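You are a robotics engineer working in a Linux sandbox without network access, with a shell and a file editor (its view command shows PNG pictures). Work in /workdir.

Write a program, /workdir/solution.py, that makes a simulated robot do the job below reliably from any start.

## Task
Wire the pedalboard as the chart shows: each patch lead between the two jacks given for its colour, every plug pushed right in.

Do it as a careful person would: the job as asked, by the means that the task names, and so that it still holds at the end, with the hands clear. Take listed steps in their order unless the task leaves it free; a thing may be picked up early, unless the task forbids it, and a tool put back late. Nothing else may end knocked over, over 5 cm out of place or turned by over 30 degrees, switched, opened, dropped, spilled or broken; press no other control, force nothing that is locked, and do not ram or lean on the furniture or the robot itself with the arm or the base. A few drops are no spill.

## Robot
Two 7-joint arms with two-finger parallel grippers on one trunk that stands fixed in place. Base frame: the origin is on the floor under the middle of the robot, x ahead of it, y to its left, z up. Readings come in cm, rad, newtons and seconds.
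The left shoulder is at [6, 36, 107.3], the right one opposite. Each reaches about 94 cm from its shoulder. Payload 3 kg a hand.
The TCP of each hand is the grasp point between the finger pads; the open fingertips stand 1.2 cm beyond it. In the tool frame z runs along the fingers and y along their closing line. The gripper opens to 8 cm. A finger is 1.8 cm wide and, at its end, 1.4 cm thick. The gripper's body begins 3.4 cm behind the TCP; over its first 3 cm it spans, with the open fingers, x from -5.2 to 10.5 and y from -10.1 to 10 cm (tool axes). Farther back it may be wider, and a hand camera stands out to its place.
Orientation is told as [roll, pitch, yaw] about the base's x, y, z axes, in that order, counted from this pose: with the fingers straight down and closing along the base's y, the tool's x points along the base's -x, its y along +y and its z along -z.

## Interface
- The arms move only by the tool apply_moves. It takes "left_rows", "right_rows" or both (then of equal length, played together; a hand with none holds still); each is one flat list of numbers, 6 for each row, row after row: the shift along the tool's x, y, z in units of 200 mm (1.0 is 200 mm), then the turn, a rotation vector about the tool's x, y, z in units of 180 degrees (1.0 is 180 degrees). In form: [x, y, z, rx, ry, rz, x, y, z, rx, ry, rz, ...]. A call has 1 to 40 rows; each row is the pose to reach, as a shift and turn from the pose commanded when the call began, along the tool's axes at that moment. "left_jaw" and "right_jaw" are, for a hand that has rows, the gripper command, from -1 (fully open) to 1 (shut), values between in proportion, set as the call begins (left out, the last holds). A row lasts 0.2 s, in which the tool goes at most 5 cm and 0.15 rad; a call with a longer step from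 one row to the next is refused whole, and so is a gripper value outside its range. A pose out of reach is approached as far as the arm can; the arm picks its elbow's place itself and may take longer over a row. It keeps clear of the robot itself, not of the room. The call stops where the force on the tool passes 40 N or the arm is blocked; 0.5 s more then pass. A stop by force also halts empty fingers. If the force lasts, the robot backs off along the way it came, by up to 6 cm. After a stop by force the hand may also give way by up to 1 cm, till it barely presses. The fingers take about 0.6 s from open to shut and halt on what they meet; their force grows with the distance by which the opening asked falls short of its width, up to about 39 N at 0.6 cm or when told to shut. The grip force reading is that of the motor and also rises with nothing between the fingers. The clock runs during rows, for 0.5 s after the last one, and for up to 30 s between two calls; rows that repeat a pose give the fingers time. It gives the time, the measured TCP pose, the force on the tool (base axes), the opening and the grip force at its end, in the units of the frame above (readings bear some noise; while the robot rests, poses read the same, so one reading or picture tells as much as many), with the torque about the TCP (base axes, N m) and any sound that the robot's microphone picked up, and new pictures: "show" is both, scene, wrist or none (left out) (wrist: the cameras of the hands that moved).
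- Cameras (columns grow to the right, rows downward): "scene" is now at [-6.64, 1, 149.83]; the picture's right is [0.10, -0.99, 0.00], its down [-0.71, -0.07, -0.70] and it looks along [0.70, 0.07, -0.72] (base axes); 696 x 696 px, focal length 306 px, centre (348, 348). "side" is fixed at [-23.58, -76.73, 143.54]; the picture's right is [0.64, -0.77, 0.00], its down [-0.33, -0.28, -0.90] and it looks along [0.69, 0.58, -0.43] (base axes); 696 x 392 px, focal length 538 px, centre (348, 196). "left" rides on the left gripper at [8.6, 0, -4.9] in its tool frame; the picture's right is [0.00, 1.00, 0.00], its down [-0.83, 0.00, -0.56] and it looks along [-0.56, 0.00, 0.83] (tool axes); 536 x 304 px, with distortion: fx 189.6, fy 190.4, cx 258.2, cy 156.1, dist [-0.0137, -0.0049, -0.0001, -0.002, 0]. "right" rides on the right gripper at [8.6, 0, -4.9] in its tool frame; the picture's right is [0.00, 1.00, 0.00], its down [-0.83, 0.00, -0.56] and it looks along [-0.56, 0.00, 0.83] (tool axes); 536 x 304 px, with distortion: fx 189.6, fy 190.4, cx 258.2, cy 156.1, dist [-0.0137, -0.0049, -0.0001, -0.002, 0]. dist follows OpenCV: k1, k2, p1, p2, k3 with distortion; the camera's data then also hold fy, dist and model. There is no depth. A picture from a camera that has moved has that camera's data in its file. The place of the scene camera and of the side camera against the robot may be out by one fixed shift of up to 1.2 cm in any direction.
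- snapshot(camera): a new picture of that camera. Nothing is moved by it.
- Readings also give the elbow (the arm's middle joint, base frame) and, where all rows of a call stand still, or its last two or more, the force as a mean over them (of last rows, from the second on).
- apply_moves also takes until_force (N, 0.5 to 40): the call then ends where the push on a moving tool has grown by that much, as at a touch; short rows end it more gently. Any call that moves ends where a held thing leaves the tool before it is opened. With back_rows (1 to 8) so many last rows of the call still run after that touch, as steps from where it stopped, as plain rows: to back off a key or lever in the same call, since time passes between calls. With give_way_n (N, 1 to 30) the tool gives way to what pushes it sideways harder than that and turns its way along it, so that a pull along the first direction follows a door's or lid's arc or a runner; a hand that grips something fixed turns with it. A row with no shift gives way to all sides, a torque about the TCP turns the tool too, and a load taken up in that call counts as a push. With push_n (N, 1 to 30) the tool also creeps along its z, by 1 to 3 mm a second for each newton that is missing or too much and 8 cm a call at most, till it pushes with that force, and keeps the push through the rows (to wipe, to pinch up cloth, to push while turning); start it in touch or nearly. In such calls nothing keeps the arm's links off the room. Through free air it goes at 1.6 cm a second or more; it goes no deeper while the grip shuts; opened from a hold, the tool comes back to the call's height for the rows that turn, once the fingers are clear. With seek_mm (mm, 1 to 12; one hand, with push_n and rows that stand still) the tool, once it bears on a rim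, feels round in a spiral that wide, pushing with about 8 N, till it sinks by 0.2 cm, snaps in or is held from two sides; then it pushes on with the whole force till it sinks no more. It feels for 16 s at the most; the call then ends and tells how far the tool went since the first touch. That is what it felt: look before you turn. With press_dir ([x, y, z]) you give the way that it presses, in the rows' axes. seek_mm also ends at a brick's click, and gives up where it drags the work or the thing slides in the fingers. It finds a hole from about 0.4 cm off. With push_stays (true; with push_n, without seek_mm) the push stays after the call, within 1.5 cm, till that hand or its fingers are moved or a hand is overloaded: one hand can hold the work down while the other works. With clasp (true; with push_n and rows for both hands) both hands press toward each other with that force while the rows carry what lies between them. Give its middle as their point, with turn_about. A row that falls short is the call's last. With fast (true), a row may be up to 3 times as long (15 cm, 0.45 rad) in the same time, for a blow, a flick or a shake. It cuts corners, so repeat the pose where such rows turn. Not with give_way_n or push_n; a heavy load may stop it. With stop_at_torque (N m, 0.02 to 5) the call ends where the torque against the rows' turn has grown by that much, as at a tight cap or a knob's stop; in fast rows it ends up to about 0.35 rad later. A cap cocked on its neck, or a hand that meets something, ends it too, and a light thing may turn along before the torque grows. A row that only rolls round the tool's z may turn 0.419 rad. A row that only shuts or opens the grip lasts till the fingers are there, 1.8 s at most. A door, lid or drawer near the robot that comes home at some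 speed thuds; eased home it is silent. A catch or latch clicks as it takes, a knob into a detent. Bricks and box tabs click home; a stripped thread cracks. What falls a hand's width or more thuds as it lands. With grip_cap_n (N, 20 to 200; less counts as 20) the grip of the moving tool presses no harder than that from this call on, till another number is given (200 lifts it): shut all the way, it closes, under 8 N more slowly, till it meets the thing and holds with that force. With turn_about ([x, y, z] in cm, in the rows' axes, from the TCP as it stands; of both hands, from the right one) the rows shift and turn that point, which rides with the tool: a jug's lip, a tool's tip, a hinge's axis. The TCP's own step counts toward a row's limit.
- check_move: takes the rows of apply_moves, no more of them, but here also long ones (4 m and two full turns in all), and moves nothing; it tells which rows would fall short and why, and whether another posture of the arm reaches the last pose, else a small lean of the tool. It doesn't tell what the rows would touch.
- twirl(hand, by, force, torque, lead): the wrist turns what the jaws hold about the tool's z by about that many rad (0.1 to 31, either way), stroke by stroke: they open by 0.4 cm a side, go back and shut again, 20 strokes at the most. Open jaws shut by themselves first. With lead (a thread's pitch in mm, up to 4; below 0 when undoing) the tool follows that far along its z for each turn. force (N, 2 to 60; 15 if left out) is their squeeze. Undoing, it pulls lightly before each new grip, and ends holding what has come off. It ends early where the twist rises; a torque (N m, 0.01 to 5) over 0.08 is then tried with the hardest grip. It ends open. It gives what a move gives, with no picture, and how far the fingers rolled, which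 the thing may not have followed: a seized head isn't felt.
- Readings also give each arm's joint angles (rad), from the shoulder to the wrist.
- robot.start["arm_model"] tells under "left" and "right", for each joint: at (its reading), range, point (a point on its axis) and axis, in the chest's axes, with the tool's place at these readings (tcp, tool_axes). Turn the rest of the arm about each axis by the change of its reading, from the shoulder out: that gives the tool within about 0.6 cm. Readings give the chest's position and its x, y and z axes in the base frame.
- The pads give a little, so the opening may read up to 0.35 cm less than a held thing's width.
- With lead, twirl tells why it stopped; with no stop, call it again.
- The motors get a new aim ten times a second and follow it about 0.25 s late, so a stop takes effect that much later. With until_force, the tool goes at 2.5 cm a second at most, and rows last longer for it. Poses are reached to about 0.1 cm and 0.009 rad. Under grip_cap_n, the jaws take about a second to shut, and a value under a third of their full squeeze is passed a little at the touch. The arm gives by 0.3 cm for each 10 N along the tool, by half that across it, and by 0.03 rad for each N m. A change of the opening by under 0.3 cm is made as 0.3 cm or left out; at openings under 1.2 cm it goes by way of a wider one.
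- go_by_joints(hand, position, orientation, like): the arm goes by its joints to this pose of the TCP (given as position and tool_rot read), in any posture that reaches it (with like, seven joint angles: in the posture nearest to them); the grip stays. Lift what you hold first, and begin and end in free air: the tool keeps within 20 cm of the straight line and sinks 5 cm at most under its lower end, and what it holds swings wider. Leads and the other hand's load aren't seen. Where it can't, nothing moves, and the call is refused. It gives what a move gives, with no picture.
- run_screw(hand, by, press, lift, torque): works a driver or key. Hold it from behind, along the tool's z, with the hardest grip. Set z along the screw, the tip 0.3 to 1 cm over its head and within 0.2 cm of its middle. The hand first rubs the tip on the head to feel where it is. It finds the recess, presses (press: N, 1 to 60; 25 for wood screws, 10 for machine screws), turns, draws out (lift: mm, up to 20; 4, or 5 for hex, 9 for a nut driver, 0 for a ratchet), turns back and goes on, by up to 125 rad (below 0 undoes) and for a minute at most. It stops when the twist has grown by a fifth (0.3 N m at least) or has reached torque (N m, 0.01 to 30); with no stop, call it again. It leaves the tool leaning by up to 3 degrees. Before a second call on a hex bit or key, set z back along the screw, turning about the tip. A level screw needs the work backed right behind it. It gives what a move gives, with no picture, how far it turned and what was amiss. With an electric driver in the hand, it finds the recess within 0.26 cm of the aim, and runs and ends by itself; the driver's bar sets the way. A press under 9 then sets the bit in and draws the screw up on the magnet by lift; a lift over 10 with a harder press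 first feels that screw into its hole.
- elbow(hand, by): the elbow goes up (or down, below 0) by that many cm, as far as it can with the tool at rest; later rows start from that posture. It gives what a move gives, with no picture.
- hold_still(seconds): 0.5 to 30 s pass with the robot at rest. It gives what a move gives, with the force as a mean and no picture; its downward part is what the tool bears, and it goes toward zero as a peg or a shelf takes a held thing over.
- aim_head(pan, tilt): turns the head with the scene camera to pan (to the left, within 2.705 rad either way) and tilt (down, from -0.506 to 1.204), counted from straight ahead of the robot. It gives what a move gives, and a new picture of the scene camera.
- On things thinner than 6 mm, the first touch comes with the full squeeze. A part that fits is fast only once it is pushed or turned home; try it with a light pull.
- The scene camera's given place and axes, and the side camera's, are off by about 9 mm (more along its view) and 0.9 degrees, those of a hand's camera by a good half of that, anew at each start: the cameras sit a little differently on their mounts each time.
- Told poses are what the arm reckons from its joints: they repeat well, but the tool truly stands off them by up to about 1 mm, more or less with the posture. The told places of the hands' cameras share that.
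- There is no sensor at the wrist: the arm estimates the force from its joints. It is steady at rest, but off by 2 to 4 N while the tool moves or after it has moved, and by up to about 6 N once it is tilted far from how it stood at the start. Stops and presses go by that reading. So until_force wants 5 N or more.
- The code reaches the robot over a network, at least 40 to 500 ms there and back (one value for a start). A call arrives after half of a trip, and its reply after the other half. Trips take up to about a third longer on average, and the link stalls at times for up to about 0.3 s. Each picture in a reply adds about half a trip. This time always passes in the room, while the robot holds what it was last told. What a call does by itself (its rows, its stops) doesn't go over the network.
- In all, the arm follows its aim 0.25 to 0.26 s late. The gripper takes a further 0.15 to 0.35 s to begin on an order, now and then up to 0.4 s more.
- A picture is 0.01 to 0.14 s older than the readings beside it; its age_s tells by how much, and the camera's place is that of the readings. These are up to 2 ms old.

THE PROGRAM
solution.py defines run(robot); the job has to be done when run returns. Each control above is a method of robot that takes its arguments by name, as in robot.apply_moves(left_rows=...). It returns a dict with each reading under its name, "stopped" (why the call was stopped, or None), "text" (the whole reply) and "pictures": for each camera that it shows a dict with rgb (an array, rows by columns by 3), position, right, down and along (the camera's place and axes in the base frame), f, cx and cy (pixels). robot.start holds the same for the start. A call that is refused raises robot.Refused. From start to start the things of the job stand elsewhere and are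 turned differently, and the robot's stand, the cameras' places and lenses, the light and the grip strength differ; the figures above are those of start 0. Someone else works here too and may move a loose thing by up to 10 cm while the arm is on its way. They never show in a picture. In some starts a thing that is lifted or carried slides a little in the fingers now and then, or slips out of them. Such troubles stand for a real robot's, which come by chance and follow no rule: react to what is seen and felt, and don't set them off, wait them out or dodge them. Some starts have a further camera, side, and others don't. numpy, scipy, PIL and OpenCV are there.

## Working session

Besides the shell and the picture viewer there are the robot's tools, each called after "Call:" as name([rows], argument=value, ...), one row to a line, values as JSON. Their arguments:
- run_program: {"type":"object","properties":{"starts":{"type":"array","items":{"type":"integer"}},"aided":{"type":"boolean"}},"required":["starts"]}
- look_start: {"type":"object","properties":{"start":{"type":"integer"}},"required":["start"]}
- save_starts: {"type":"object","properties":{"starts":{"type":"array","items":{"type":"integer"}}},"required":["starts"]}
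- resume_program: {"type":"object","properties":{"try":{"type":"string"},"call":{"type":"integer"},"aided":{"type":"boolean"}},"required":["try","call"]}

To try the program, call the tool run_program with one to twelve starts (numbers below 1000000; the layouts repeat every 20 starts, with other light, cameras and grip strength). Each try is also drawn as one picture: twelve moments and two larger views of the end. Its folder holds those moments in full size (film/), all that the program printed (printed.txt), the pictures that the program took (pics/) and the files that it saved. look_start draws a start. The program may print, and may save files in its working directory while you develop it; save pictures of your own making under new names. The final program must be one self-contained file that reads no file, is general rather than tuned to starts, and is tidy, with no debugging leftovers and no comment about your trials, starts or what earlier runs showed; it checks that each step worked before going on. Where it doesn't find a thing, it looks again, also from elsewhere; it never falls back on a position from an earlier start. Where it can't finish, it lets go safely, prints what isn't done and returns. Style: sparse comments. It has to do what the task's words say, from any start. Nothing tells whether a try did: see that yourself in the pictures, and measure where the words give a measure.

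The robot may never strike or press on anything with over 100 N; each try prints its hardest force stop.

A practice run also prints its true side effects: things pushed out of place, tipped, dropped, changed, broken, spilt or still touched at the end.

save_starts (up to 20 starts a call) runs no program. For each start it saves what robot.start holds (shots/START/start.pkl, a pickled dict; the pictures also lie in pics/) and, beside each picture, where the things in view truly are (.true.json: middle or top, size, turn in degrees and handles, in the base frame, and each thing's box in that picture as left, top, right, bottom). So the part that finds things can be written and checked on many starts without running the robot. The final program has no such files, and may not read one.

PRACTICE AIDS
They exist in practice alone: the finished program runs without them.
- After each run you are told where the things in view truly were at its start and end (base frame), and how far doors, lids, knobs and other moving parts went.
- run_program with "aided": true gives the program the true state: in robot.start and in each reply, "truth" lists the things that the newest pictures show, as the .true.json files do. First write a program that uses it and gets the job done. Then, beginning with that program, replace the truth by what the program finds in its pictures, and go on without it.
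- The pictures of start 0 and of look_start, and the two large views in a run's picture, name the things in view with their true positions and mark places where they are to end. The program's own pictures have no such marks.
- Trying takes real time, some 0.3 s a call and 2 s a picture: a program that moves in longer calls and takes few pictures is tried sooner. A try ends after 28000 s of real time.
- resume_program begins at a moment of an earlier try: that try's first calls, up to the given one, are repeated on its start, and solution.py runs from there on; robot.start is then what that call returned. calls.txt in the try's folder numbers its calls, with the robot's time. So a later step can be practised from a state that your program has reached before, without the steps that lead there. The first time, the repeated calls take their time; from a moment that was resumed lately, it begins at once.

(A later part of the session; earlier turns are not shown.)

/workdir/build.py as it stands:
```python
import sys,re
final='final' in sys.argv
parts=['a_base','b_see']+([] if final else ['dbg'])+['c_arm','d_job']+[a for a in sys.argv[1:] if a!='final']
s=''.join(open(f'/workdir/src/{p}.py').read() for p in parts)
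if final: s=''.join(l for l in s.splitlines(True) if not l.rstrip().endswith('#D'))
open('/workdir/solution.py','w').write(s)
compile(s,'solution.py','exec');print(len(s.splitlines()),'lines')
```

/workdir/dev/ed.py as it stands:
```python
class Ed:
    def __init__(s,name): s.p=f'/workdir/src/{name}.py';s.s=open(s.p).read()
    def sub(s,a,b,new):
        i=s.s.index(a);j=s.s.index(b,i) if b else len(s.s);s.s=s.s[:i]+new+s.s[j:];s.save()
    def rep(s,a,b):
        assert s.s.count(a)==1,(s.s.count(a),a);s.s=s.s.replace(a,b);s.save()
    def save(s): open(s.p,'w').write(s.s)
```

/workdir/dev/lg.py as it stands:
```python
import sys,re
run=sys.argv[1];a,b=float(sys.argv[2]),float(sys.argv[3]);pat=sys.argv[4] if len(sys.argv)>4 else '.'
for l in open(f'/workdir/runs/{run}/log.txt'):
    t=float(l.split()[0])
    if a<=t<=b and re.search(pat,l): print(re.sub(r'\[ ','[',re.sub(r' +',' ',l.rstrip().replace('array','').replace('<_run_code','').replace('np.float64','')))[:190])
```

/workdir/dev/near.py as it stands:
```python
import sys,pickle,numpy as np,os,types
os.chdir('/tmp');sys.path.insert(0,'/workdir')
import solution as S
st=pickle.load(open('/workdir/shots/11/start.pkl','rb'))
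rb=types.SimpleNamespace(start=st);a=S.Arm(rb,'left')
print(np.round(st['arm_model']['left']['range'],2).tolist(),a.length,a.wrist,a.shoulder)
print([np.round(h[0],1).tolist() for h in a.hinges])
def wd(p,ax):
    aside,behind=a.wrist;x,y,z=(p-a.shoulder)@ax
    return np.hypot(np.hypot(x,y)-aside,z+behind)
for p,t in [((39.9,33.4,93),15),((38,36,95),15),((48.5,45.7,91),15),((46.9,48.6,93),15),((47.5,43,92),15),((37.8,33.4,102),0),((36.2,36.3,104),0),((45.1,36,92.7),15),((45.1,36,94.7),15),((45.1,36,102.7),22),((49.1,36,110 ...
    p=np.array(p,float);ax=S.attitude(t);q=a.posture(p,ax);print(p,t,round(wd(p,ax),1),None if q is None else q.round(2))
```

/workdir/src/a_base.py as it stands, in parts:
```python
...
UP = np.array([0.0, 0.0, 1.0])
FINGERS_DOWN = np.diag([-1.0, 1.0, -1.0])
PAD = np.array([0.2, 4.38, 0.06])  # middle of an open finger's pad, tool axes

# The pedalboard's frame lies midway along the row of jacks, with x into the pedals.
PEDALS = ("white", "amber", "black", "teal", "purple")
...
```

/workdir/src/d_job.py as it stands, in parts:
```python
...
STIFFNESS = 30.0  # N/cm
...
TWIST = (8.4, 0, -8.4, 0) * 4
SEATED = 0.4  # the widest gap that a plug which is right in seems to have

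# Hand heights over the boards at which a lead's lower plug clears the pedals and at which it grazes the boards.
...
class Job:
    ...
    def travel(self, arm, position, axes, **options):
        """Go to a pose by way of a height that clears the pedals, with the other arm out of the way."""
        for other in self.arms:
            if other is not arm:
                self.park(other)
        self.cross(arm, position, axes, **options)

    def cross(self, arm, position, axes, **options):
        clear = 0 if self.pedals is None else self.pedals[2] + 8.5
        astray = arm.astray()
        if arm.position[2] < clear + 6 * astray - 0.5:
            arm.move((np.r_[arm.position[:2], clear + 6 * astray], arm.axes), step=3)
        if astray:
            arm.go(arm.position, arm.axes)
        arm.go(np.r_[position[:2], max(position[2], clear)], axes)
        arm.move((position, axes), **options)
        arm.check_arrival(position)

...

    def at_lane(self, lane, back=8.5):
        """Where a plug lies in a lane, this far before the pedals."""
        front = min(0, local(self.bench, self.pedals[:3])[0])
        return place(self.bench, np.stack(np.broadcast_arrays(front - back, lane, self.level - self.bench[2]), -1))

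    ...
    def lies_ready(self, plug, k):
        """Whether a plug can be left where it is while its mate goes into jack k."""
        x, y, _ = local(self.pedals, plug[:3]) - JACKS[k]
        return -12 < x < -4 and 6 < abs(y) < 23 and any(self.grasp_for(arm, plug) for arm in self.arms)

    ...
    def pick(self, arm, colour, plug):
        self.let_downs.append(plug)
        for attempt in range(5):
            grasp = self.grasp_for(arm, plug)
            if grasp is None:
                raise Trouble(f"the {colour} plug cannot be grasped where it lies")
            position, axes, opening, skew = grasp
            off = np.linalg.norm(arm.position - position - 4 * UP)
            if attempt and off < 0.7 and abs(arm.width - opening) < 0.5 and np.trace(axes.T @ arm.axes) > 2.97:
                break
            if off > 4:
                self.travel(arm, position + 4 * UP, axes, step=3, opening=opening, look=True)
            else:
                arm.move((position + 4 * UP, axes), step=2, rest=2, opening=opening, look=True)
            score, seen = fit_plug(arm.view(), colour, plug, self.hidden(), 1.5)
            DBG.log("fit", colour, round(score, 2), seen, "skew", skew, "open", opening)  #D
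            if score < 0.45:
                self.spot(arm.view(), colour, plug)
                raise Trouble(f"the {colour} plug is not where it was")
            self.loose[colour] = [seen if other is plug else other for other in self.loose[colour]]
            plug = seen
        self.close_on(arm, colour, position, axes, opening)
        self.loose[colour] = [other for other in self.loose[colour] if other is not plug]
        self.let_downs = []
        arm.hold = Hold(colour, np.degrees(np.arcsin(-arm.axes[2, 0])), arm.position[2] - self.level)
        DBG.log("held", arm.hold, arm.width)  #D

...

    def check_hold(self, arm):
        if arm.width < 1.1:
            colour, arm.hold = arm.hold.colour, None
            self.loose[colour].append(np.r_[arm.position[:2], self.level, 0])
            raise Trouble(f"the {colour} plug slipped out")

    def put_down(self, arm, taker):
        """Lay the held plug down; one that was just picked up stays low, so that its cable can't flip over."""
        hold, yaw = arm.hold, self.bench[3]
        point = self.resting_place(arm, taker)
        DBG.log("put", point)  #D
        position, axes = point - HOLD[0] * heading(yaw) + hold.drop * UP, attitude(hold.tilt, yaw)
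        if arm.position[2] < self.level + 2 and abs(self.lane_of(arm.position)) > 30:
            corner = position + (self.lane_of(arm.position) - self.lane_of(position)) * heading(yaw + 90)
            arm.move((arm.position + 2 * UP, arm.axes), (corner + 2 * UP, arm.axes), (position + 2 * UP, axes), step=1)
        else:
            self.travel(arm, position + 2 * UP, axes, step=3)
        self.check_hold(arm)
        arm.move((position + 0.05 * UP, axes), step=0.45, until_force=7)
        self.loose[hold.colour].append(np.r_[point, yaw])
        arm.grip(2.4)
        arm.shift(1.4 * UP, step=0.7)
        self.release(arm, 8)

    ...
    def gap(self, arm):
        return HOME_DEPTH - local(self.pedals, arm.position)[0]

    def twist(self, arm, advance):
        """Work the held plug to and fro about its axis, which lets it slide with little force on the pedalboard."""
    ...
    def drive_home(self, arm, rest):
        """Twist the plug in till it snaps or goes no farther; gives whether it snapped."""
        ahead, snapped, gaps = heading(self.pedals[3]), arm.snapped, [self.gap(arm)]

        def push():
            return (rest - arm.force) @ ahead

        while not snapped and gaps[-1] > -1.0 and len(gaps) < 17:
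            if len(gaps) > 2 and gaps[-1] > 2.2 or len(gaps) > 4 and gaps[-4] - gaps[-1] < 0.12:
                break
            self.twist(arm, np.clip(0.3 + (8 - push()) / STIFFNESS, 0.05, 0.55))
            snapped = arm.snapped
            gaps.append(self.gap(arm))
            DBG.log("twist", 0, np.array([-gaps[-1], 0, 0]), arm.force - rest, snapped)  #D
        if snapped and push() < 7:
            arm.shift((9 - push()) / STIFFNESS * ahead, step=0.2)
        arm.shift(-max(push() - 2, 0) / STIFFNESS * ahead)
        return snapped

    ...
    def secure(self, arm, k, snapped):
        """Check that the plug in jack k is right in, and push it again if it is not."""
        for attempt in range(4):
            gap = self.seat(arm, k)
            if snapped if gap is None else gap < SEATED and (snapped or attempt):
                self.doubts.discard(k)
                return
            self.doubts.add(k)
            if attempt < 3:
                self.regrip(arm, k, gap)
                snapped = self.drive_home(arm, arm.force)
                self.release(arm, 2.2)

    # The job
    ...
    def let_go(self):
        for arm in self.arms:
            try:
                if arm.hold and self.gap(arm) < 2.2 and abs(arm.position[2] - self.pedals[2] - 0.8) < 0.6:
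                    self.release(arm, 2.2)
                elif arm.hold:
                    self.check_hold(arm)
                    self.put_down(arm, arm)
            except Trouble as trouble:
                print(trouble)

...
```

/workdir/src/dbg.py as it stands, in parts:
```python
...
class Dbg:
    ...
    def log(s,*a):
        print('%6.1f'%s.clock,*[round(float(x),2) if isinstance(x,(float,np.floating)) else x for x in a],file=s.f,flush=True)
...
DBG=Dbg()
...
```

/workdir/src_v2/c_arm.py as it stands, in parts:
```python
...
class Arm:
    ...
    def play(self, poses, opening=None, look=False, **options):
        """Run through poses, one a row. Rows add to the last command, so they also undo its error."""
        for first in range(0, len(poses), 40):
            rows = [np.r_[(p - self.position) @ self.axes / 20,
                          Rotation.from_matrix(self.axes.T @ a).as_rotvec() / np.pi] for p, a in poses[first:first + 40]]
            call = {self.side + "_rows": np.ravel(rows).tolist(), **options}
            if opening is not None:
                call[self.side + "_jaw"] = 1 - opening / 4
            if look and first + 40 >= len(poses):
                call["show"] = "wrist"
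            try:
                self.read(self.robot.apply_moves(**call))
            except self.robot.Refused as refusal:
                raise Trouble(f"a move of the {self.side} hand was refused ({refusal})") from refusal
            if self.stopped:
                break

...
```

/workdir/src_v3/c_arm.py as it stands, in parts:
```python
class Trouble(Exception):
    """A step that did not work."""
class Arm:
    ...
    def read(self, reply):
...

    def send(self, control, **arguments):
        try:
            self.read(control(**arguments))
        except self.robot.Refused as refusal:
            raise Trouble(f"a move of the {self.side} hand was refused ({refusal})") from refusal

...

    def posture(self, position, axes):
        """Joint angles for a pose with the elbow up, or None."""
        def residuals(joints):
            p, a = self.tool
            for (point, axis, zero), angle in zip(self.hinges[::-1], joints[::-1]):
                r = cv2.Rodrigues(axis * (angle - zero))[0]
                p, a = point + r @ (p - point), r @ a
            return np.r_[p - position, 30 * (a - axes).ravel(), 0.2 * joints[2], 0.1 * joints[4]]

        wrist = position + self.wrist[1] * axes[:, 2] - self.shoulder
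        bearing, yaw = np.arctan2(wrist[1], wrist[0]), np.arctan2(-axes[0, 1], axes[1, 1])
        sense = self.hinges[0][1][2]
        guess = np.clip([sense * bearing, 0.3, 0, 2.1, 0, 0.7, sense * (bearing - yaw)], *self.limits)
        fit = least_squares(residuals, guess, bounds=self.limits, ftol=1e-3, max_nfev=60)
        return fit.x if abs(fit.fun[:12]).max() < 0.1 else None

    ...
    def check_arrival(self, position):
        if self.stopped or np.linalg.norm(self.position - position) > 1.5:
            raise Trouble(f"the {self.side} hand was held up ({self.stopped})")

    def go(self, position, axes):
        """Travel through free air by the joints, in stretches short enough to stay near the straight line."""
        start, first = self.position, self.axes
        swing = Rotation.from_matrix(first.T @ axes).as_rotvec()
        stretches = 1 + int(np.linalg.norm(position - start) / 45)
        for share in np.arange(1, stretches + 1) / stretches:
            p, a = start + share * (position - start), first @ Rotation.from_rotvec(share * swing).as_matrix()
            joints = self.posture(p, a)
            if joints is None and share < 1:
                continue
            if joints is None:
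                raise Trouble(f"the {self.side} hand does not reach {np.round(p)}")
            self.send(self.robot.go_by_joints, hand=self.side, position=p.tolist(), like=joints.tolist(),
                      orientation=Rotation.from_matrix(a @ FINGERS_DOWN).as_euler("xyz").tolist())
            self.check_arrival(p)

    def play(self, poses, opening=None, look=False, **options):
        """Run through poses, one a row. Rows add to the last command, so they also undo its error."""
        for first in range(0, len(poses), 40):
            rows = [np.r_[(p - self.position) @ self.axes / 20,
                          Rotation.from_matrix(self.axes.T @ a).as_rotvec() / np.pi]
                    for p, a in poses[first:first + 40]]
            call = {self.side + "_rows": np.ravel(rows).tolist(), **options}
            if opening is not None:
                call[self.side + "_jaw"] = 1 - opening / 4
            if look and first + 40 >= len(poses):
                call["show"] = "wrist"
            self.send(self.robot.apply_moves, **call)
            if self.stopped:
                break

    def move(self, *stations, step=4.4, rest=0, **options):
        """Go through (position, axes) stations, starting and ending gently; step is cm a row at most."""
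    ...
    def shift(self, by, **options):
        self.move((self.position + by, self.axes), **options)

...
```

```bash
cd /workdir; python3 dev/lg.py 029_start20 300 330 | grep -A3 -B1 INJ | cut -c1-150; python3 dev/lg.py 029_start26 240 275 | grep -A3 -B1 INJ | cut -c1-150; rm -rf src_v4; cp -r src src_v4; PYTHONPATH=dev python3 - <<'EOF'
from ed import Ed
e=Ed('a_base')
e.rep('''PAD = np.array([0.2, 4.38, 0.06])  # middle of an open finger's pad, tool axes
''','''PAD = np.array([0.2, 4.38, 0.06])  # middle of an open finger's pad, tool axes
FOLDED = 24.0  # from shoulder to wrist with the elbow fully bent
''')
e=Ed('c_arm')
e.sub('    def send(self','    def posture(self','''    def stretch(self, position, axes):
        aside, behind = self.wrist
        x, y, z = np.transpose((position - self.shoulder) @ axes)
        return np.hypot(np.hypot(x, y) - aside, z + behind)

    def reaches(self, position, axes, spare=2.0):
        stretch = self.stretch(position, axes)
        return (FOLDED + spare < stretch) & (stretch < self.length - spare)

    def nearest(self, position, axes, freedom=(1, 1, 0)):
        """The position, moved toward or away from the shoulder till the arm reaches it."""
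        pace = 0.02 if self.stretch(position, axes) > 2 * FOLDED else -0.02
        for _ in range(100):
            if self.reaches(position, axes):
                break
            position = position + pace * (self.shoulder - position) * freedom
        return position

''')
e.rep('''        wrist = position + self.wrist[1] * axes[:, 2] - self.shoulder
''','''        if not self.reaches(position, axes, 0.5):
            return None
        wrist = position + self.wrist[1] * axes[:, 2] - self.shoulder
''')
e.sub('            self.send(self.robot.go_by_joints','            self.check_arrival(p)','''            orientation = Rotation.from_matrix(a @ FINGERS_DOWN).as_euler("xyz")
            try:
                self.read(self.robot.go_by_joints(hand=self.side, position=p.tolist(),
                                                  orientation=orientation.tolist(), like=joints.tolist()))
            except self.robot.Refused:
                self.move((p, a))
''')
e.rep('''            self.send(self.robot.apply_moves, **call)
''','''            try:
                self.read(self.robot.apply_moves(**call))
            except self.robot.Refused as refusal:
                raise Trouble(f"a move of the {self.side} hand was refused ({refusal})") from refusal
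''')
e=Ed('d_job')
e.rep('''SEATED = 0.4  # the widest gap that a plug which is right in seems to have
''','''SEATED, FLUSH = 0.35, 0.2  # the widest gap that may show behind a plug that was heard to snap in, or that wasn't
''')
e.rep('''        arm.go(np.r_[position[:2], max(position[2], clear)], axes)
''','''        arm.go(arm.nearest(np.r_[position[:2], max(position[2], clear)], axes), axes)
''')
e.rep('def at_lane(self, lane, back=8.5):','def at_lane(self, lane, back=9.2):')
e.rep('return -12 < x < -4 and','return -12.5 < x < -4 and')
e.rep('position, axes, opening, skew = grasp','position, axes, opening, _ = grasp')
e.rep('"skew", skew, "open"','"skew", grasp[3], "open"')
e.sub('    def check_hold','    def put_down','''    def check_hold(self, arm):
        colour = arm.hold.colour
        if arm.width < 0.15:
            arm.hold = None
            self.loose[colour].append(np.r_[arm.position[:2], self.level, 0])
        if arm.width < 1.1:
            raise Trouble(f"the {colour} plug slipped out")

''')
e.rep('''            self.travel(arm, position + 2 * UP, axes, step=3)
        self.check_hold(arm)
''','''            self.travel(arm, position + 2 * UP, axes, step=3)
''')
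e.rep('''                elif arm.hold:
                    self.check_hold(arm)
''','''                elif arm.hold:
''')
e.rep('''        if snapped and push() < 7:
            arm.shift((9 - push()) / STIFFNESS * ahead, step=0.2)
''','''        if snapped:
            self.twist(arm, np.clip((13 - push()) / STIFFNESS, 0.05, 0.35))
            DBG.log("last", -self.gap(arm), push())  #D
''')
e.rep('''            if snapped if gap is None else gap < SEATED and (snapped or attempt):
''','''            if (gap is None or gap < SEATED) if snapped else (attempt and gap is not None and gap < FLUSH):
''')
e.rep('''                snapped = self.drive_home(arm, arm.force)
''','''                snapped = self.drive_home(arm, arm.force)
                DBG.log("again", snapped)  #D
''')
EOF
python3 build.py; python3 dev/lint.py; python3 dev/near.py | cut -c1-110 | tail -24; grep -h -B3 -A1 "release.*2\.[23]" runs/029_start39/log.txt | grep -c snap
```

```text
1319 lines
[[6.0, 36.0, 107.3], [6.0, 36.0, 107.3], [-2.3, 37.7, 137.7], [5.1, 35.0, 139.9], [40.1, 23.1, 126.6], [40.1, 
[39.9 33.4 93. ] 15 20.5 None
[38. 36. 95.] 15 19.0 None
[48.5 45.7 91. ] 15 29.9 [-0.18 -0.09 -0.02  2.76  0.24  0.22 -0.43]
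[46.9 48.6 93. ] 15 29.4 [-0.26 -0.17 -0.03  2.78  0.24  0.29 -0.51]
[47.5 43.  92. ] 15 28.4 [-0.13 -0.16 -0.02  2.81  0.16  0.23 -0.3 ]
[ 37.8  33.4 102. ] 0 27.8 [ 0.08 -0.68  0.    2.84 -0.    0.99  0.08]
[ 36.2  36.3 104. ] 0 27.6 [-0.01 -0.78  0.    2.84 -0.    1.08 -0.01]
[45.1 36.  92.7] 15 25.5 [ 0.   -0.28  0.    2.91 -0.    0.25  0.  ]
[45.1 36.  94.7] 15 25.8 [ 0.   -0.34  0.    2.9  -0.    0.33  0.  ]
[ 45.1  36.  102.7] 22 25.8 [ 0.   -0.6   0.    2.9  -0.    0.46  0.  ]
[ 49.1  36.  110.7] 32 29.6 [ 0.   -0.63  0.    2.78 -0.    0.43  0.  ]
[ 56.   36.  125.7] 45 39.6 [ 0.   -0.56  0.    2.45 -0.    0.46  0.  ]
[ 52.  36. 120.] 45 32.9 [ 0.   -0.67  0.    2.68 -0.    0.35  0.  ]
[44.4 36.  88.8] 15 24.6 [-0.   -0.14  0.    2.94 -0.    0.09  0.  ]
[47.  36.  88.8] 15 27.2 [ 0.   -0.08  0.    2.86 -0.    0.1   0.  ]
[50.4 36.  88.8] 15 30.6 [ 0.    0.   -0.    2.75 -0.    0.13  0.  ]
[47.  36.  77.5] 15 29.7 [ 0.    0.37 -0.    2.78  0.   -0.27 -0.  ]
[44.4 36.  77.5] 15 27.4 [ 0.    0.35 -0.    2.85  0.   -0.32  0.  ]
[47.  36.  89.7] 0 32.4 [ 0.   -0.08  0.    2.69 -0.    0.53  0.  ]
[ 42.  48. 108.] 0 36.2 [-0.32 -0.53  0.    2.57 -0.    1.1  -0.32]
[48.4 36.  99. ] 0 35.8 [ 0.   -0.26  0.    2.58 -0.    0.82  0.  ]
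[ 48.4  36.  105. ] 45 22.4 None
[ 48.4  36.  105. ] -25 47.7 [ 0.   -0.08 -0.    2.17  0.    1.49  0.  ]
0
```

```bash
cd /workdir; grep -h -A3 "INJECTED [fh]" runs/029_*/log.txt | grep "grip" | tr -s ' ' | cut -c1-130; for f in runs/029_start39 runs/028_start3; do grep -E "regrip|twist|seat\?|IN " $f/log.txt | grep -v " \. twist" | grep -A9 "grip<close_on\|close_on<regrip.*pic" | tr -s ' '| cut -c1-90 | grep -v "^--" | tail -22; done
```

```text
 287.7 . grip<_inject l [61.2 33.39 88.82] [ 0. -15.3 -0.2] [-1.9 0.3 0.2] 0.0 
 234.0 . grip<_inject l [51.02 33.24 88.86] [ -0.1 -14.9 -0.2] [-0.3 0.5 0.1] 0.0 
 334.4 . grip<_inject l [ 53.91 -26.56 125.64] [ 0. -45. 0.] [-0.9 1.3 1.9] 0.0 
 582.7 . grip<_inject l [71.27 23.3 88.82] [ 0. -15.1 -0.1] [-0.8 2.2 -0.8] 0.0 
 237.9 twist 0 [-1.71 0. 0. ] [-11.1 3.2 4.6] False
 241.8 twist 0 [-1.39 0. 0. ] [-7.7 1.7 3.2] False
 307.4 . close_on<regrip l [60.7 29.25 81.05] [ -0.1 -14.7 -0.1] [ 0. 1.8 -0.3] 1.27 pic27
 311.4 twist 0 [-0.01 0. 0. ] [-13.1 -1.6 1.8] True
 320.2 seat? 2 yellow 0.08 1.22
 348.8 twist 0 [-1.36 0. 0. ] [-7.2 0.6 -0.3] False
 352.7 twist 0 [-1.06 0. 0. ] [-6.8 -2.4 -1.1] False
 356.6 twist 0 [-0.79 0. 0. ] [-9.7 -1.3 -0.1] False
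 360.4 twist 0 [-0.61 0. 0. ] [-10. -1.2 -2. ] False
 364.2 twist 0 [-0.31 0. 0. ] [-11.6 1.9 -1.4] False
 368.1 twist 0 [-0.03 0. 0. ] [-9.5 -1.3 -0.5] False
 371.9 twist 0 [0.35 0. 0. ] [-4.7 2.6 -3.2] False
 403.6 . close_on<regrip l [61.13 35.28 81.08] [ -0.5 -14.6 -0.5] [-1.5 -0.2 -1. ] 1.27 pi
 407.5 twist 0 [-0.17 0. 0. ] [-9.7 -0.1 -0.8] False
 411.3 twist 0 [0.14 0. 0. ] [-7.3 -0.6 1.3] True
 419.0 seat? 1 yellow 0.16 1.24
 485.2 twist 0 [-1.04 0. 0. ] [-4.7 -0.2 -1.8] False
 489.0 twist 0 [-0.55 0. 0. ] [-4.4 1.2 -2.9] False
 492.8 twist 0 [-0.09 0. 0. ] [-5.9 -1. -1.7] True
 494.4 IN 4 red True 0
 500.6 seat? 4 red 0.2 0.61
 540.8 twist 0 [-1.14 0. 0. ] [-8.7 0.9 -2. ] False
 392.0 . close_on<regrip l [66.12 54.12 81.13] [ 0.2 -14.6 -0.7] [ 0.4 -2. 0.7] 1.27 pic39
 396.0 twist 0 [0.02 0. 0. ] [-8. -0.7 -0.1] True
 403.6 seat? 0 red 0.04 0.81
 506.4 twist 0 [-0.91 0. 0. ] [-7.4 -1.1 0.5] False
 510.3 twist 0 [-0.51 0. 0. ] [-7.1 0. 0.3] False
 514.2 twist 0 [-0.2 0. 0. ] [-7.3 -1.6 1.6] False
 518.1 twist 0 [0.17 0. 0. ] [-4.7 -0.6 -0.4] True
 519.9 IN 5 white True 0
 526.5 seat? 5 white 0.16 1.52
 559.3 twist 0 [-0.72 0. 0. ] [-8.5 1.4 1.4] False
 896.4 . close_on<regrip l [66.4 41.12 81.07] [ 0. -15.1 -0.6] [0.8 1. 1.7] 1.27 pic83 inh
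 900.5 twist 0 [-0.25 0. 0. ] [-11.2 1.4 2.4] False
 904.4 twist 0 [0.03 0. 0. ] [-9.5 0. 0.1] True
 911.8 seat? 3 blue 0.12 0.96
 914.2 seat? 0 red -0.08 0.6
 914.2 seat? 1 yellow 0.12 1.08
 914.2 seat? 2 yellow 0.08 1.22
 914.2 seat? 3 blue 0.08 0.76
 918.5 seat? 4 red 0.0 0.74
 918.5 seat? 5 white 0.12 1.51
```

Call:
run_program(starts=[51,45,47,52,53,54,55,56,58,42,43,49])

```text
start 51: the program ran to its end; ended at 1008 s after 417 calls; force stops 0; side effects: none; picture: runs/030_start51/film.png
truly, at the start (base frame, cm): red patch lead middle [51.7, -12.5, 76.2]; red jack plug middle [63.7, -10.8, 76.6], turned -90.0 degrees; red jack plug middle [63.7, -14.2, 76.6], turned -90.0 degrees; yellow patch lead middle [51.7, 1.9, 76.2]; yellow jack plug middle [63.7, 3.6, 76.6], turned -90.0 degrees; yellow jack plug middle [63.7, 0.2, 76.6], turned -90.0 degrees; blue patch lead middle [51.7, -26.9, 76.2]; blue jack plug middle [63.7, -25.2, 76.6], turned -90.0 degrees; blue jack plug middle [63.7, -28.6, 76.6], turned -90.0 degrees; green patch lead middle [51.7, -5.3, 76.2]; green jack plug middle [63.7, -3.6, 76.6], turned -90.0 degrees; green jack plug middle [63.7, -7.0, 76.6], turned -90.0 degrees; white patch lead middle [51.7, -19.7, 76.2]; white jack plug middle [63.7, -18.0, 76.6], turned -90.0 degrees; white jack plug middle [63.7, -21.4, 76.6], turned -90.0 degrees; wiring chart middle [77.9, -12.5, 89.3], turned -90.0 degrees
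truly, at the end (base frame, cm): red patch lead middle [47.8, 45.9, 78.4]; red jack plug middle [57.1, 36.6, 80.3], turned -89.0 degrees; red jack plug middle [56.6, 55.5, 80.3], turned -88.0 degrees; yellow patch lead middle [45.8, 48.6, 77.4]; yellow jack plug middle [56.9, 46.0, 80.3], turned -88.0 degrees; yellow jack plug middle [56.7, 51.9, 80.3], turned -88.0 degrees; blue patch lead middle [49.0, 29.6, 79.4]; blue jack plug middle [57.0, 42.4, 80.3], turned -89.0 degrees; blue jack plug middle [57.7, 17.5, 80.3], turned -88.0 degrees; green patch lead middle [47.2, 20.2, 78.2]; green jack plug middle [57.8, 14.0, 80.3], turned -89.0 degrees; green jack plug middle [57.4, 27.0, 80.3], turned -88.0 degrees; white patch lead middle [45.8, 27.9, 77.6]; white jack plug middle [57.2, 32.9, 80.3], turned -88.0 degrees; white jack plug middle [57.5, 23.4, 80.3], turned -88.0 degrees; pedalboard middle [63.3, 34.9, 80.1], turned -88.0 degrees
the green plug did not go into its jack
All five leads are plugged in.

start 45: the program ran to its end; ended at 1064 s after 447 calls; force stops 0; side effects: none; picture: runs/030_start45/film.png
truly, at the start (base frame, cm): red patch lead middle [61.7, -27.5, 76.2]; red jack plug middle [73.7, -25.8, 76.6], turned -90.0 degrees; red jack plug middle [73.7, -29.2, 76.6], turned -90.0 degrees; yellow patch lead middle [61.7, -13.1, 76.2]; yellow jack plug middle [73.7, -11.4, 76.6], turned -90.0 degrees; yellow jack plug middle [73.7, -14.8, 76.6], turned -90.0 degrees; blue patch lead middle [61.7, -41.9, 76.2]; blue jack plug middle [73.7, -40.2, 76.6], turned -90.0 degrees; blue jack plug middle [73.7, -43.6, 76.6], turned -90.0 degrees; green patch lead middle [61.7, -20.3, 76.2]; green jack plug middle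 [73.7, -18.6, 76.6], turned -90.0 degrees; green jack plug middle [73.7, -22.0, 76.6], turned -90.0 degrees; white patch lead middle [61.7, -34.7, 76.2]; white jack plug middle [73.7, -33.0, 76.6], turned -90.0 degrees; white jack plug middle [73.7, -36.4, 76.6], turned -90.0 degrees; lead board middle [65.3, -27.5, 75.4], turned -90.0 degrees
truly, at the end (base frame, cm): red patch lead middle [58.9, 29.6, 78.6]; red jack plug middle [68.2, 20.1, 80.3], turned -91.0 degrees; red jack plug middle [68.2, 39.0, 80.3], turned -90.0 degrees; yellow patch lead middle [57.2, 34.2, 77.9]; yellow jack plug middle [68.3, 35.4, 80.3], turned -90.0 degrees; yellow jack plug middle [68.3, 29.6, 80.3], turned -91.0 degrees; blue patch lead middle [59.2, 13.5, 79.7]; blue jack plug middle [68.0, 1.1, 80.3], turned -91.0 degrees; blue jack plug middle [68.2, 25.9, 80.3], turned -90.0 degrees; green patch lead middle [57.7, 4.2, 78.3]; green jack plug middle [68.1, 10.5, 80.3], turned -90.0 degrees; green jack plug middle [68.0, -2.5, 80.3], turned -91.0 degrees; white patch lead middle [57.4, 11.8, 77.8]; white jack plug middle [68.1, 6.9, 80.3], turned -91.0 degrees; white jack plug middle [68.2, 16.4, 80.3], turned -90.0 degrees; lead board middle [65.3, -27.5, 75.4], turned -90.0 degrees
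All five leads are plugged in.

start 47: the program ran to its end; ended at 967 s after 395 calls; force stops 0; side effects: none; picture: runs/030_start47/film.png
truly, at the start (base frame, cm): red patch lead middle [56.7, -22.5, 76.2]; red jack plug middle [68.7, -20.8, 76.6], turned -90.0 degrees; red jack plug middle [68.7, -24.2, 76.6], turned -90.0 degrees; yellow patch lead middle [56.7, -8.1, 76.2]; yellow jack plug middle [68.7, -6.4, 76.6], turned -90.0 degrees; yellow jack plug middle [68.7, -9.8, 76.6], turned -90.0 degrees; blue patch lead middle [56.7, -36.9, 76.2]; blue jack plug middle [68.7, -35.2, 76.6], turned -90.0 degrees; blue jack plug middle [68.7, -38.6, 76.6], turned -90.0 degrees; green patch lead middle [56.7, -15.3, 76.2]; green jack plug middle [68.7, -13.6, 76.6], turned -90.0 degrees; green jack plug middle [68.7, -17.0, 76.6], turned -90.0 degrees; white patch lead middle [56.7, -29.7, 76.2]; white jack plug middle [68.7, -28.0, 76.6], turned -90.0 degrees; white jack plug middle [68.7, -31.4, 76.6], turned -90.0 degrees; lead board middle [60.3, -22.5, 75.4], turned -90.0 degrees
truly, at the end (base frame, cm): red patch lead middle [53.7, 34.2, 78.6]; red jack plug middle [62.9, 24.8, 80.3], turned -90.0 degrees; red jack plug middle [62.9, 43.7, 80.3], turned -89.0 degrees; yellow patch lead middle [51.7, 38.3, 77.8]; yellow jack plug middle [62.9, 40.1, 80.3], turned -90.0 degrees; yellow jack plug middle [62.9, 34.3, 80.3], turned -90.0 degrees; blue patch lead middle [54.1, 18.2, 79.8]; blue jack plug middle [62.9, 5.8, 80.3], turned -90.0 degrees; blue jack plug middle [62.9, 30.6, 80.3], turned -90.0 degrees; green patch lead middle [52.5, 8.9, 78.2]; green jack plug middle [62.9, 15.2, 80.3], turned -90.0 degrees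; green jack plug middle [62.9, 2.2, 80.3], turned -90.0 degrees; white patch lead middle [52.2, 16.4, 77.8]; white jack plug middle [62.9, 11.7, 80.3], turned -90.0 degrees; white jack plug middle [62.9, 21.1, 80.3], turned -90.0 degrees
All five leads are plugged in.

start 52: the program ran to its end; ended at 1095 s after 420 calls; force stops 0; side effects: none; picture: runs/030_start52/film.png
truly, at the start (base frame, cm): red patch lead middle [61.7, -22.5, 76.2]; red jack plug middle [73.7, -20.8, 76.6], turned -90.0 degrees; red jack plug middle [73.7, -24.2, 76.6], turned -90.0 degrees; yellow patch lead middle [61.7, -8.1, 76.2]; yellow jack plug middle [73.7, -6.4, 76.6], turned -90.0 degrees; yellow jack plug middle [73.7, -9.8, 76.6], turned -90.0 degrees; blue patch lead middle [61.7, -36.9, 76.2]; blue jack plug middle [73.7, -35.2, 76.6], turned -90.0 degrees; blue jack plug middle [73.7, -38.6, 76.6], turned -90.0 degrees; green patch lead middle [61.7, -15.3, 76.2]; green jack plug middle [73.7, -13.6, 76.6], turned -90.0 degrees; green jack plug middle [73.7, -17.0, 76.6], turned -90.0 degrees; white patch lead middle [61.7, -29.7, 76.2]; white jack plug middle [73.7, -28.0, 76.6], turned -90.0 degrees; white jack plug middle [73.7, -31.4, 76.6], turned -90.0 degrees; lead board middle [65.3, -22.5, 75.4], turned -90.0 degrees
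truly, at the end (base frame, cm): red patch lead middle [58.5, 33.9, 79.0]; red jack plug middle [68.1, 24.6, 80.3], turned -91.0 degrees; red jack plug middle [68.1, 43.6, 80.3], turned -90.0 degrees; yellow patch lead middle [56.9, 38.0, 77.9]; yellow jack plug middle [68.1, 40.0, 80.3], turned -90.0 degrees; yellow jack plug middle [68.1, 34.1, 80.3], turned -90.0 degrees; blue patch lead middle [59.3, 18.0, 79.8]; blue jack plug middle [68.1, 5.6, 80.3], turned -90.0 degrees; blue jack plug middle [68.1, 30.5, 80.3], turned -89.0 degrees; green patch lead middle [57.7, 8.8, 78.3]; green jack plug middle [68.1, 15.1, 80.3], turned -90.0 degrees; green jack plug middle [68.1, 2.0, 80.3], turned -91.0 degrees; white patch lead middle [57.2, 16.7, 78.1]; white jack plug middle [68.1, 21.0, 80.3], turned -90.0 degrees; white jack plug middle [68.1, 11.5, 80.3], turned -91.0 degrees
All five leads are plugged in.

start 53: the program ran to its end; ended at 836 s after 379 calls; force stops 0; side effects: none; picture: runs/030_start53/film.png
truly, at the start (base frame, cm): red patch lead middle [61.7, -17.5, 76.2]; red jack plug middle [73.7, -15.8, 76.6], turned -90.0 degrees; red jack plug middle [73.7, -19.3, 76.6], turned -90.0 degrees; yellow patch lead middle [61.7, -3.1, 76.2]; yellow jack plug middle [73.7, -1.4, 76.6], turned -90.0 degrees; yellow jack plug middle [73.7, -4.9, 76.6], turned -90.0 degrees; blue patch lead middle [61.7, -32.0, 76.2]; blue jack plug middle [73.7, -30.2, 76.6], turned -90.0 degrees; blue jack plug middle [73.7, -33.7, 76.6], turned -90.0 degrees; green patch lead middle [61.7, -10.3, 76.2]; green jack plug middle [73.7, -8.6, 76.6], turned -90.0 degrees; green jack plug middle [73.7, -12.1, 76.6], turned -90.0 degrees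; white patch lead middle [61.7, -24.7, 76.2]; white jack plug middle [73.7, -23.0, 76.6], turned -90.0 degrees; white jack plug middle [73.7, -26.5, 76.6], turned -90.0 degrees; pedalboard middle [72.8, 28.0, 80.1], turned -90.0 degrees
truly, at the end (base frame, cm): red patch lead middle [58.6, 39.4, 78.4]; red jack plug middle [67.6, 29.8, 80.3], turned -91.0 degrees; red jack plug middle [67.7, 48.8, 80.3], turned -90.0 degrees; yellow patch lead middle [56.5, 42.1, 77.7]; yellow jack plug middle [67.6, 39.3, 80.3], turned -91.0 degrees; yellow jack plug middle [67.7, 45.2, 80.3], turned -90.0 degrees; blue patch lead middle [59.3, 23.1, 79.5]; blue jack plug middle [67.6, 35.7, 80.3], turned -91.0 degrees; blue jack plug middle [67.6, 10.8, 80.3], turned -90.0 degrees; green patch lead middle [57.1, 13.9, 78.3]; green jack plug middle [67.6, 20.3, 80.3], turned -90.0 degrees; green jack plug middle [67.5, 7.2, 80.3], turned -91.0 degrees; white patch lead middle [57.0, 22.5, 78.2]; white jack plug middle [67.6, 26.2, 80.3], turned -90.0 degrees; white jack plug middle [67.6, 16.7, 80.3], turned -91.0 degrees
All five leads are plugged in.

start 54: the program ran to its end; ended at 952 s after 413 calls; force stops 0; side effects: none; picture: runs/030_start54/film.png
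truly, at the start (base frame, cm): red patch lead middle [61.7, -22.5, 76.2]; red jack plug middle [73.7, -20.8, 76.6], turned -90.0 degrees; red jack plug middle [73.7, -24.3, 76.6], turned -90.0 degrees; yellow patch lead middle [61.7, -8.1, 76.2]; yellow jack plug middle [73.7, -6.4, 76.6], turned -90.0 degrees; yellow jack plug middle [73.7, -9.9, 76.6], turned -90.0 degrees; blue patch lead middle [61.7, -37.0, 76.2]; blue jack plug middle [73.7, -35.2, 76.6], turned -90.0 degrees; blue jack plug middle [73.7, -38.7, 76.6], turned -90.0 degrees; green patch lead middle [61.7, -15.3, 76.2]; green jack plug middle [73.7, -13.6, 76.6], turned -90.0 degrees; green jack plug middle [73.7, -17.1, 76.6], turned -90.0 degrees; white patch lead middle [61.7, -29.7, 76.2]; white jack plug middle [73.7, -28.0, 76.6], turned -90.0 degrees; white jack plug middle [73.7, -31.5, 76.6], turned -90.0 degrees; pedalboard middle [72.8, 23.0, 80.1], turned -90.0 degrees
truly, at the end (base frame, cm): red patch lead middle [58.7, 34.7, 78.6]; red jack plug middle [67.8, 25.1, 80.3], turned -91.0 degrees; red jack plug middle [68.0, 44.0, 80.3], turned -90.0 degrees; yellow patch lead middle [56.7, 38.7, 77.8]; yellow jack plug middle [67.9, 40.4, 80.3], turned -90.0 degrees; yellow jack plug middle [67.9, 34.6, 80.3], turned -91.0 degrees; blue patch lead middle [58.9, 18.5, 79.9]; blue jack plug middle [67.7, 6.1, 80.3], turned -91.0 degrees; blue jack plug middle [67.9, 31.0, 80.3], turned -90.0 degrees; green patch lead middle [57.3, 9.2, 78.3]; green jack plug middle [67.8, 15.5, 80.3], turned -90.0 degrees; green jack plug middle [67.7, 2.5, 80.3], turned -91.0 degrees; white patch lead middle [56.8, 17.3, 78.3]; white jack plug middle [67.8, 21.4, 80.3], turned -90.0 degrees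; white jack plug middle [67.7, 12.0, 80.3], turned -91.0 degrees
All five leads are plugged in.

start 55: the program ran to its end; ended at 868 s after 388 calls; force stops 0; side effects: none; picture: runs/030_start55/film.png
truly, at the start (base frame, cm): red patch lead middle [61.7, -12.5, 76.2]; red jack plug middle [73.7, -10.8, 76.6], turned -90.0 degrees; red jack plug middle [73.7, -14.3, 76.6], turned -90.0 degrees; yellow patch lead middle [61.7, 1.9, 76.2]; yellow jack plug middle [73.8, 3.6, 76.6], turned -90.0 degrees; yellow jack plug middle [73.7, 0.1, 76.6], turned -90.0 degrees; blue patch lead middle [61.7, -27.0, 76.2]; blue jack plug middle [73.7, -25.2, 76.6], turned -90.0 degrees; blue jack plug middle [73.7, -28.7, 76.6], turned -90.0 degrees; green patch lead middle [61.7, -5.3, 76.2]; green jack plug middle [73.7, -3.6, 76.6], turned -90.0 degrees; green jack plug middle [73.7, -7.1, 76.6], turned -90.0 degrees; white patch lead middle [61.7, -19.7, 76.2]; white jack plug middle [73.7, -18.0, 76.6], turned -90.0 degrees; white jack plug middle [73.7, -21.5, 76.6], turned -90.0 degrees; pedalboard middle [72.8, 33.0, 80.1], turned -90.0 degrees
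truly, at the end (base frame, cm): red patch lead middle [58.3, 44.4, 78.7]; red jack plug middle [67.5, 34.9, 80.3], turned -91.0 degrees; red jack plug middle [67.5, 53.8, 80.3], turned -90.0 degrees; yellow patch lead middle [56.3, 48.8, 78.2]; yellow jack plug middle [67.5, 50.2, 80.3], turned -90.0 degrees; yellow jack plug middle [67.5, 44.4, 80.3], turned -91.0 degrees; blue patch lead middle [59.0, 28.2, 79.4]; blue jack plug middle [67.4, 40.7, 80.3], turned -90.0 degrees; blue jack plug middle [67.5, 15.9, 80.3], turned -90.0 degrees; green patch lead middle [57.0, 19.0, 78.3]; green jack plug middle [67.5, 25.3, 80.3], turned -90.0 degrees; green jack plug middle [67.5, 12.3, 80.3], turned -91.0 degrees; white patch lead middle [56.0, 26.6, 77.5]; white jack plug middle [67.5, 31.2, 80.3], turned -90.0 degrees; white jack plug middle [67.5, 21.7, 80.3], turned -90.0 degrees; wiring board middle [67.2, 33.0, 75.4], turned -90.0 degrees
All five leads are plugged in.

start 56: the program ran to its end; ended at 994 s after 437 calls; force stops 0; side effects: none; picture: runs/030_start56/film.png
truly, at the start (base frame, cm): red patch lead middle [71.7, -22.5, 76.2]; red jack plug middle [83.7, -20.8, 76.6], turned -90.0 degrees; red jack plug middle [83.7, -24.3, 76.6], turned -90.0 degrees; yellow patch lead middle [71.7, -8.2, 76.2]; yellow jack plug middle [83.7, -6.4, 76.6], turned -90.0 degrees; yellow jack plug middle [83.7, -9.9, 76.6], turned -90.0 degrees; blue patch lead middle [71.7, -37.0, 76.2]; blue jack plug middle [83.7, -35.2, 76.6], turned -90.0 degrees; blue jack plug middle [83.7, -38.7, 76.6], turned -90.0 degrees; green patch lead middle [71.7, -15.3, 76.2]; green jack plug middle [83.7, -13.6, 76.6], turned -90.0 degrees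; green jack plug middle [83.7, -17.1, 76.6], turned -90.0 degrees; white patch lead middle [71.7, -29.7, 76.2]; white jack plug middle [83.7, -28.0, 76.6], turned -90.0 degrees; white jack plug middle [83.7, -31.5, 76.6], turned -90.0 degrees; pedalboard middle [82.8, 23.0, 80.1], turned -90.0 degrees
truly, at the end (base frame, cm): red patch lead middle [67.8, 34.0, 79.0]; red jack plug middle [77.4, 24.8, 80.3], turned -90.0 degrees; red jack plug middle [77.3, 43.7, 80.3], turned -89.0 degrees; yellow patch lead middle [66.2, 38.4, 77.9]; yellow jack plug middle [77.3, 40.1, 80.3], turned -89.0 degrees; yellow jack plug middle [77.4, 34.3, 80.3], turned -90.0 degrees; blue patch lead middle [68.6, 18.1, 79.7]; blue jack plug middle [77.5, 5.8, 80.3], turned -90.0 degrees; blue jack plug middle [77.4, 30.6, 80.3], turned -90.0 degrees; green patch lead middle [67.1, 8.8, 78.3]; green jack plug middle [77.5, 15.2, 80.3], turned -89.0 degrees; green jack plug middle [77.5, 2.2, 80.3], turned -90.0 degrees; white patch lead middle [65.9, 16.4, 77.5]; white jack plug middle [77.4, 21.1, 80.3], turned -90.0 degrees; white jack plug middle [77.5, 11.7, 80.3], turned -90.0 degrees
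something lies beside the red plug
All five leads are plugged in.

start 58: the program ran to its end; ended at 950 s after 384 calls; force stops 0; side effects: none; picture: runs/030_start58/film.png
truly, at the start (base frame, cm): red patch lead middle [51.7, -17.5, 76.2]; red jack plug middle [63.7, -15.8, 76.6], turned -90.0 degrees; red jack plug middle [63.7, -19.2, 76.6], turned -90.0 degrees; yellow patch lead middle [51.7, -3.1, 76.2]; yellow jack plug middle [63.7, -1.4, 76.6], turned -90.0 degrees; yellow jack plug middle [63.7, -4.8, 76.6], turned -90.0 degrees; blue patch lead middle [51.7, -31.9, 76.2]; blue jack plug middle [63.7, -30.2, 76.6], turned -90.0 degrees; blue jack plug middle [63.7, -33.6, 76.6], turned -90.0 degrees; green patch lead middle [51.7, -10.3, 76.2]; green jack plug middle [63.7, -8.6, 76.6], turned -90.0 degrees; green jack plug middle [63.7, -12.0, 76.6], turned -90.0 degrees; white patch lead middle [51.7, -24.7, 76.2]; white jack plug middle [63.7, -23.0, 76.6], turned -90.0 degrees; white jack plug middle [63.7, -26.4, 76.6], turned -90.0 degrees; wiring chart middle [77.9, -17.5, 89.3], turned -90.0 degrees
truly, at the end (base frame, cm): red patch lead middle [48.3, 41.1, 78.4]; red jack plug middle [57.4, 31.5, 80.3], turned -91.0 degrees; red jack plug middle [57.4, 50.5, 80.3], turned -90.0 degrees; yellow patch lead middle [46.4, 44.1, 77.5]; yellow jack plug middle [57.4, 41.0, 80.3], turned -90.0 degrees; yellow jack plug middle [57.4, 46.9, 80.3], turned -90.0 degrees; blue patch lead middle [49.1, 24.9, 79.3]; blue jack plug middle [57.4, 37.4, 80.3], turned -91.0 degrees; blue jack plug middle [57.4, 12.5, 80.3], turned -90.0 degrees; green patch lead middle [46.7, 15.2, 78.3]; green jack plug middle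 [57.3, 8.9, 80.3], turned -91.0 degrees; green jack plug middle [57.4, 22.0, 80.3], turned -90.0 degrees; white patch lead middle [45.9, 23.3, 77.5]; white jack plug middle [57.4, 27.9, 80.3], turned -90.0 degrees; white jack plug middle [57.4, 18.4, 80.3], turned -90.0 degrees; pedalboard middle [63.5, 29.7, 80.1], turned -90.0 degrees
All five leads are plugged in.

start 42: the program ran to its end; ended at 1055 s after 444 calls; force stops 0; side effects: none; picture: runs/030_start42/film.png
truly, at the start (base frame, cm): red patch lead middle [66.7, -17.5, 76.2]; red jack plug middle [78.7, -15.8, 76.6], turned -90.0 degrees; red jack plug middle [78.7, -19.3, 76.6], turned -90.0 degrees; yellow patch lead middle [66.7, -3.2, 76.2]; yellow jack plug middle [78.7, -1.4, 76.6], turned -90.0 degrees; yellow jack plug middle [78.7, -4.9, 76.6], turned -90.0 degrees; blue patch lead middle [66.7, -32.0, 76.2]; blue jack plug middle [78.7, -30.2, 76.6], turned -90.0 degrees; blue jack plug middle [78.7, -33.7, 76.6], turned -90.0 degrees; green patch lead middle [66.7, -10.3, 76.2]; green jack plug middle [78.7, -8.6, 76.6], turned -90.0 degrees; green jack plug middle [78.7, -12.1, 76.6], turned -90.0 degrees; white patch lead middle [66.7, -24.7, 76.2]; white jack plug middle [78.7, -23.0, 76.6], turned -90.0 degrees; white jack plug middle [78.7, -26.5, 76.6], turned -90.0 degrees; pedalboard middle [77.8, 28.0, 80.1], turned -90.0 degrees
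truly, at the end (base frame, cm): red patch lead middle [63.0, 39.2, 78.9]; red jack plug middle [72.5, 29.9, 80.3], turned -90.0 degrees; red jack plug middle [72.4, 48.9, 80.3], turned -89.0 degrees; yellow patch lead middle [61.2, 43.5, 78.2]; yellow jack plug middle [72.4, 45.3, 80.3], turned -90.0 degrees; yellow jack plug middle [72.5, 39.4, 80.3], turned -90.0 degrees; blue patch lead middle [64.6, 23.2, 79.4]; blue jack plug middle [72.5, 35.8, 80.3], turned -95.0 degrees; blue jack plug middle [72.6, 10.9, 80.3], turned -90.0 degrees; green patch lead middle [62.2, 13.9, 78.3]; green jack plug middle [72.6, 20.4, 80.3], turned -89.0 degrees; green jack plug middle [72.6, 7.3, 80.3], turned -90.0 degrees; white patch lead middle [61.0, 21.7, 77.6]; white jack plug middle [72.5, 26.3, 80.3], turned -90.0 degrees; white jack plug middle [72.6, 16.8, 80.3], turned -90.0 degrees
the white plug did not go into its jack
All five leads are plugged in.

start 43: the program ran to its end; ended at 914 s after 407 calls; force stops 0; side effects: none; picture: runs/030_start43/film.png
truly, at the start (base frame, cm): red patch lead middle [61.7, -12.5, 76.2]; red jack plug middle [73.7, -10.8, 76.6], turned -90.0 degrees; red jack plug middle [73.7, -14.2, 76.6], turned -90.0 degrees; yellow patch lead middle [61.7, 1.9, 76.2]; yellow jack plug middle [73.7, 3.6, 76.6], turned -90.0 degrees; yellow jack plug middle [73.7, 0.2, 76.6], turned -90.0 degrees; blue patch lead middle [61.7, -26.9, 76.2]; blue jack plug middle [73.7, -25.2, 76.6], turned -90.0 degrees; blue jack plug middle [73.7, -28.6, 76.6], turned -90.0 degrees; green patch lead middle [61.7, -5.3, 76.2]; green jack plug middle [73.7, -3.6, 76.6], turned -90.0 degrees; green jack plug middle [73.7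, -7.0, 76.6], turned -90.0 degrees; white patch lead middle [61.7, -19.7, 76.2]; white jack plug middle [73.7, -18.0, 76.6], turned -90.0 degrees; white jack plug middle [73.7, -21.4, 76.6], turned -90.0 degrees; lead board middle [65.3, -12.5, 75.4], turned -90.0 degrees
truly, at the end (base frame, cm): red patch lead middle [58.6, 44.2, 78.5]; red jack plug middle [67.8, 34.7, 80.3], turned -90.0 degrees; red jack plug middle [67.8, 53.7, 80.3], turned -89.0 degrees; yellow patch lead middle [56.5, 48.1, 77.9]; yellow jack plug middle [67.8, 50.1, 80.3], turned -90.0 degrees; yellow jack plug middle [67.8, 44.2, 80.3], turned -90.0 degrees; blue patch lead middle [59.7, 28.1, 79.3]; blue jack plug middle [67.8, 40.6, 80.3], turned -90.0 degrees; blue jack plug middle [67.8, 15.7, 80.3], turned -90.0 degrees; green patch lead middle [57.4, 18.8, 78.3]; green jack plug middle [67.8, 25.2, 80.3], turned -90.0 degrees; green jack plug middle [67.8, 12.1, 80.3], turned -90.0 degrees; white patch lead middle [56.2, 26.4, 77.5]; white jack plug middle [67.8, 31.1, 80.3], turned -90.0 degrees; white jack plug middle [67.8, 21.6, 80.3], turned -90.0 degrees; wiring board middle [67.4, 32.9, 75.4], turned -90.0 degrees
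All five leads are plugged in.

start 49: the program ran to its end; ended at 929 s after 424 calls; force stops 0; side effects: none; picture: runs/030_start49/film.png
truly, at the start (base frame, cm): red patch lead middle [71.7, -7.5, 76.2]; red jack plug middle [83.7, -5.8, 76.6], turned -90.0 degrees; red jack plug middle [83.7, -9.3, 76.6], turned -90.0 degrees; yellow patch lead middle [71.7, 6.8, 76.2]; yellow jack plug middle [83.8, 8.6, 76.6], turned -90.0 degrees; yellow jack plug middle [83.8, 5.1, 76.6], turned -90.0 degrees; blue patch lead middle [71.7, -22.0, 76.2]; blue jack plug middle [83.7, -20.2, 76.6], turned -90.0 degrees; blue jack plug middle [83.7, -23.7, 76.6], turned -90.0 degrees; green patch lead middle [71.7, -0.3, 76.2]; green jack plug middle [83.7, 1.4, 76.6], turned -90.0 degrees; green jack plug middle [83.7, -2.1, 76.6], turned -90.0 degrees; white patch lead middle [71.7, -14.7, 76.2]; white jack plug middle [83.7, -13.0, 76.6], turned -90.0 degrees; white jack plug middle [83.7, -16.5, 76.6], turned -90.0 degrees; lead board middle [75.3, -7.5, 75.4], turned -90.0 degrees
truly, at the end (base frame, cm): red patch lead middle [67.9, 49.1, 79.0]; red jack plug middle [77.4, 39.8, 80.3], turned -90.0 degrees; red jack plug middle [77.4, 58.7, 80.3], turned -89.0 degrees; yellow patch lead middle [66.2, 53.6, 78.2]; yellow jack plug middle [77.4, 55.1, 80.3], turned -90.0 degrees; yellow jack plug middle [77.4, 49.2, 80.3], turned -90.0 degrees; blue patch lead middle [68.7, 33.2, 79.7]; blue jack plug middle [77.5, 20.8, 80.3], turned -90.0 degrees; blue jack plug middle [77.4, 45.6, 80.3], turned -90.0 degrees; green patch lead middle [67.2, 23.8, 78.0]; green jack plug middle [77.5, 17.1, 80.3], turned -90.0 degrees; green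 jack plug middle [77.5, 30.2, 80.3], turned -89.0 degrees; white patch lead middle [66.0, 31.4, 77.4]; white jack plug middle [77.5, 36.1, 80.3], turned -90.0 degrees; white jack plug middle [77.5, 26.6, 80.3], turned -90.0 degrees
All five leads are plugged in.
```

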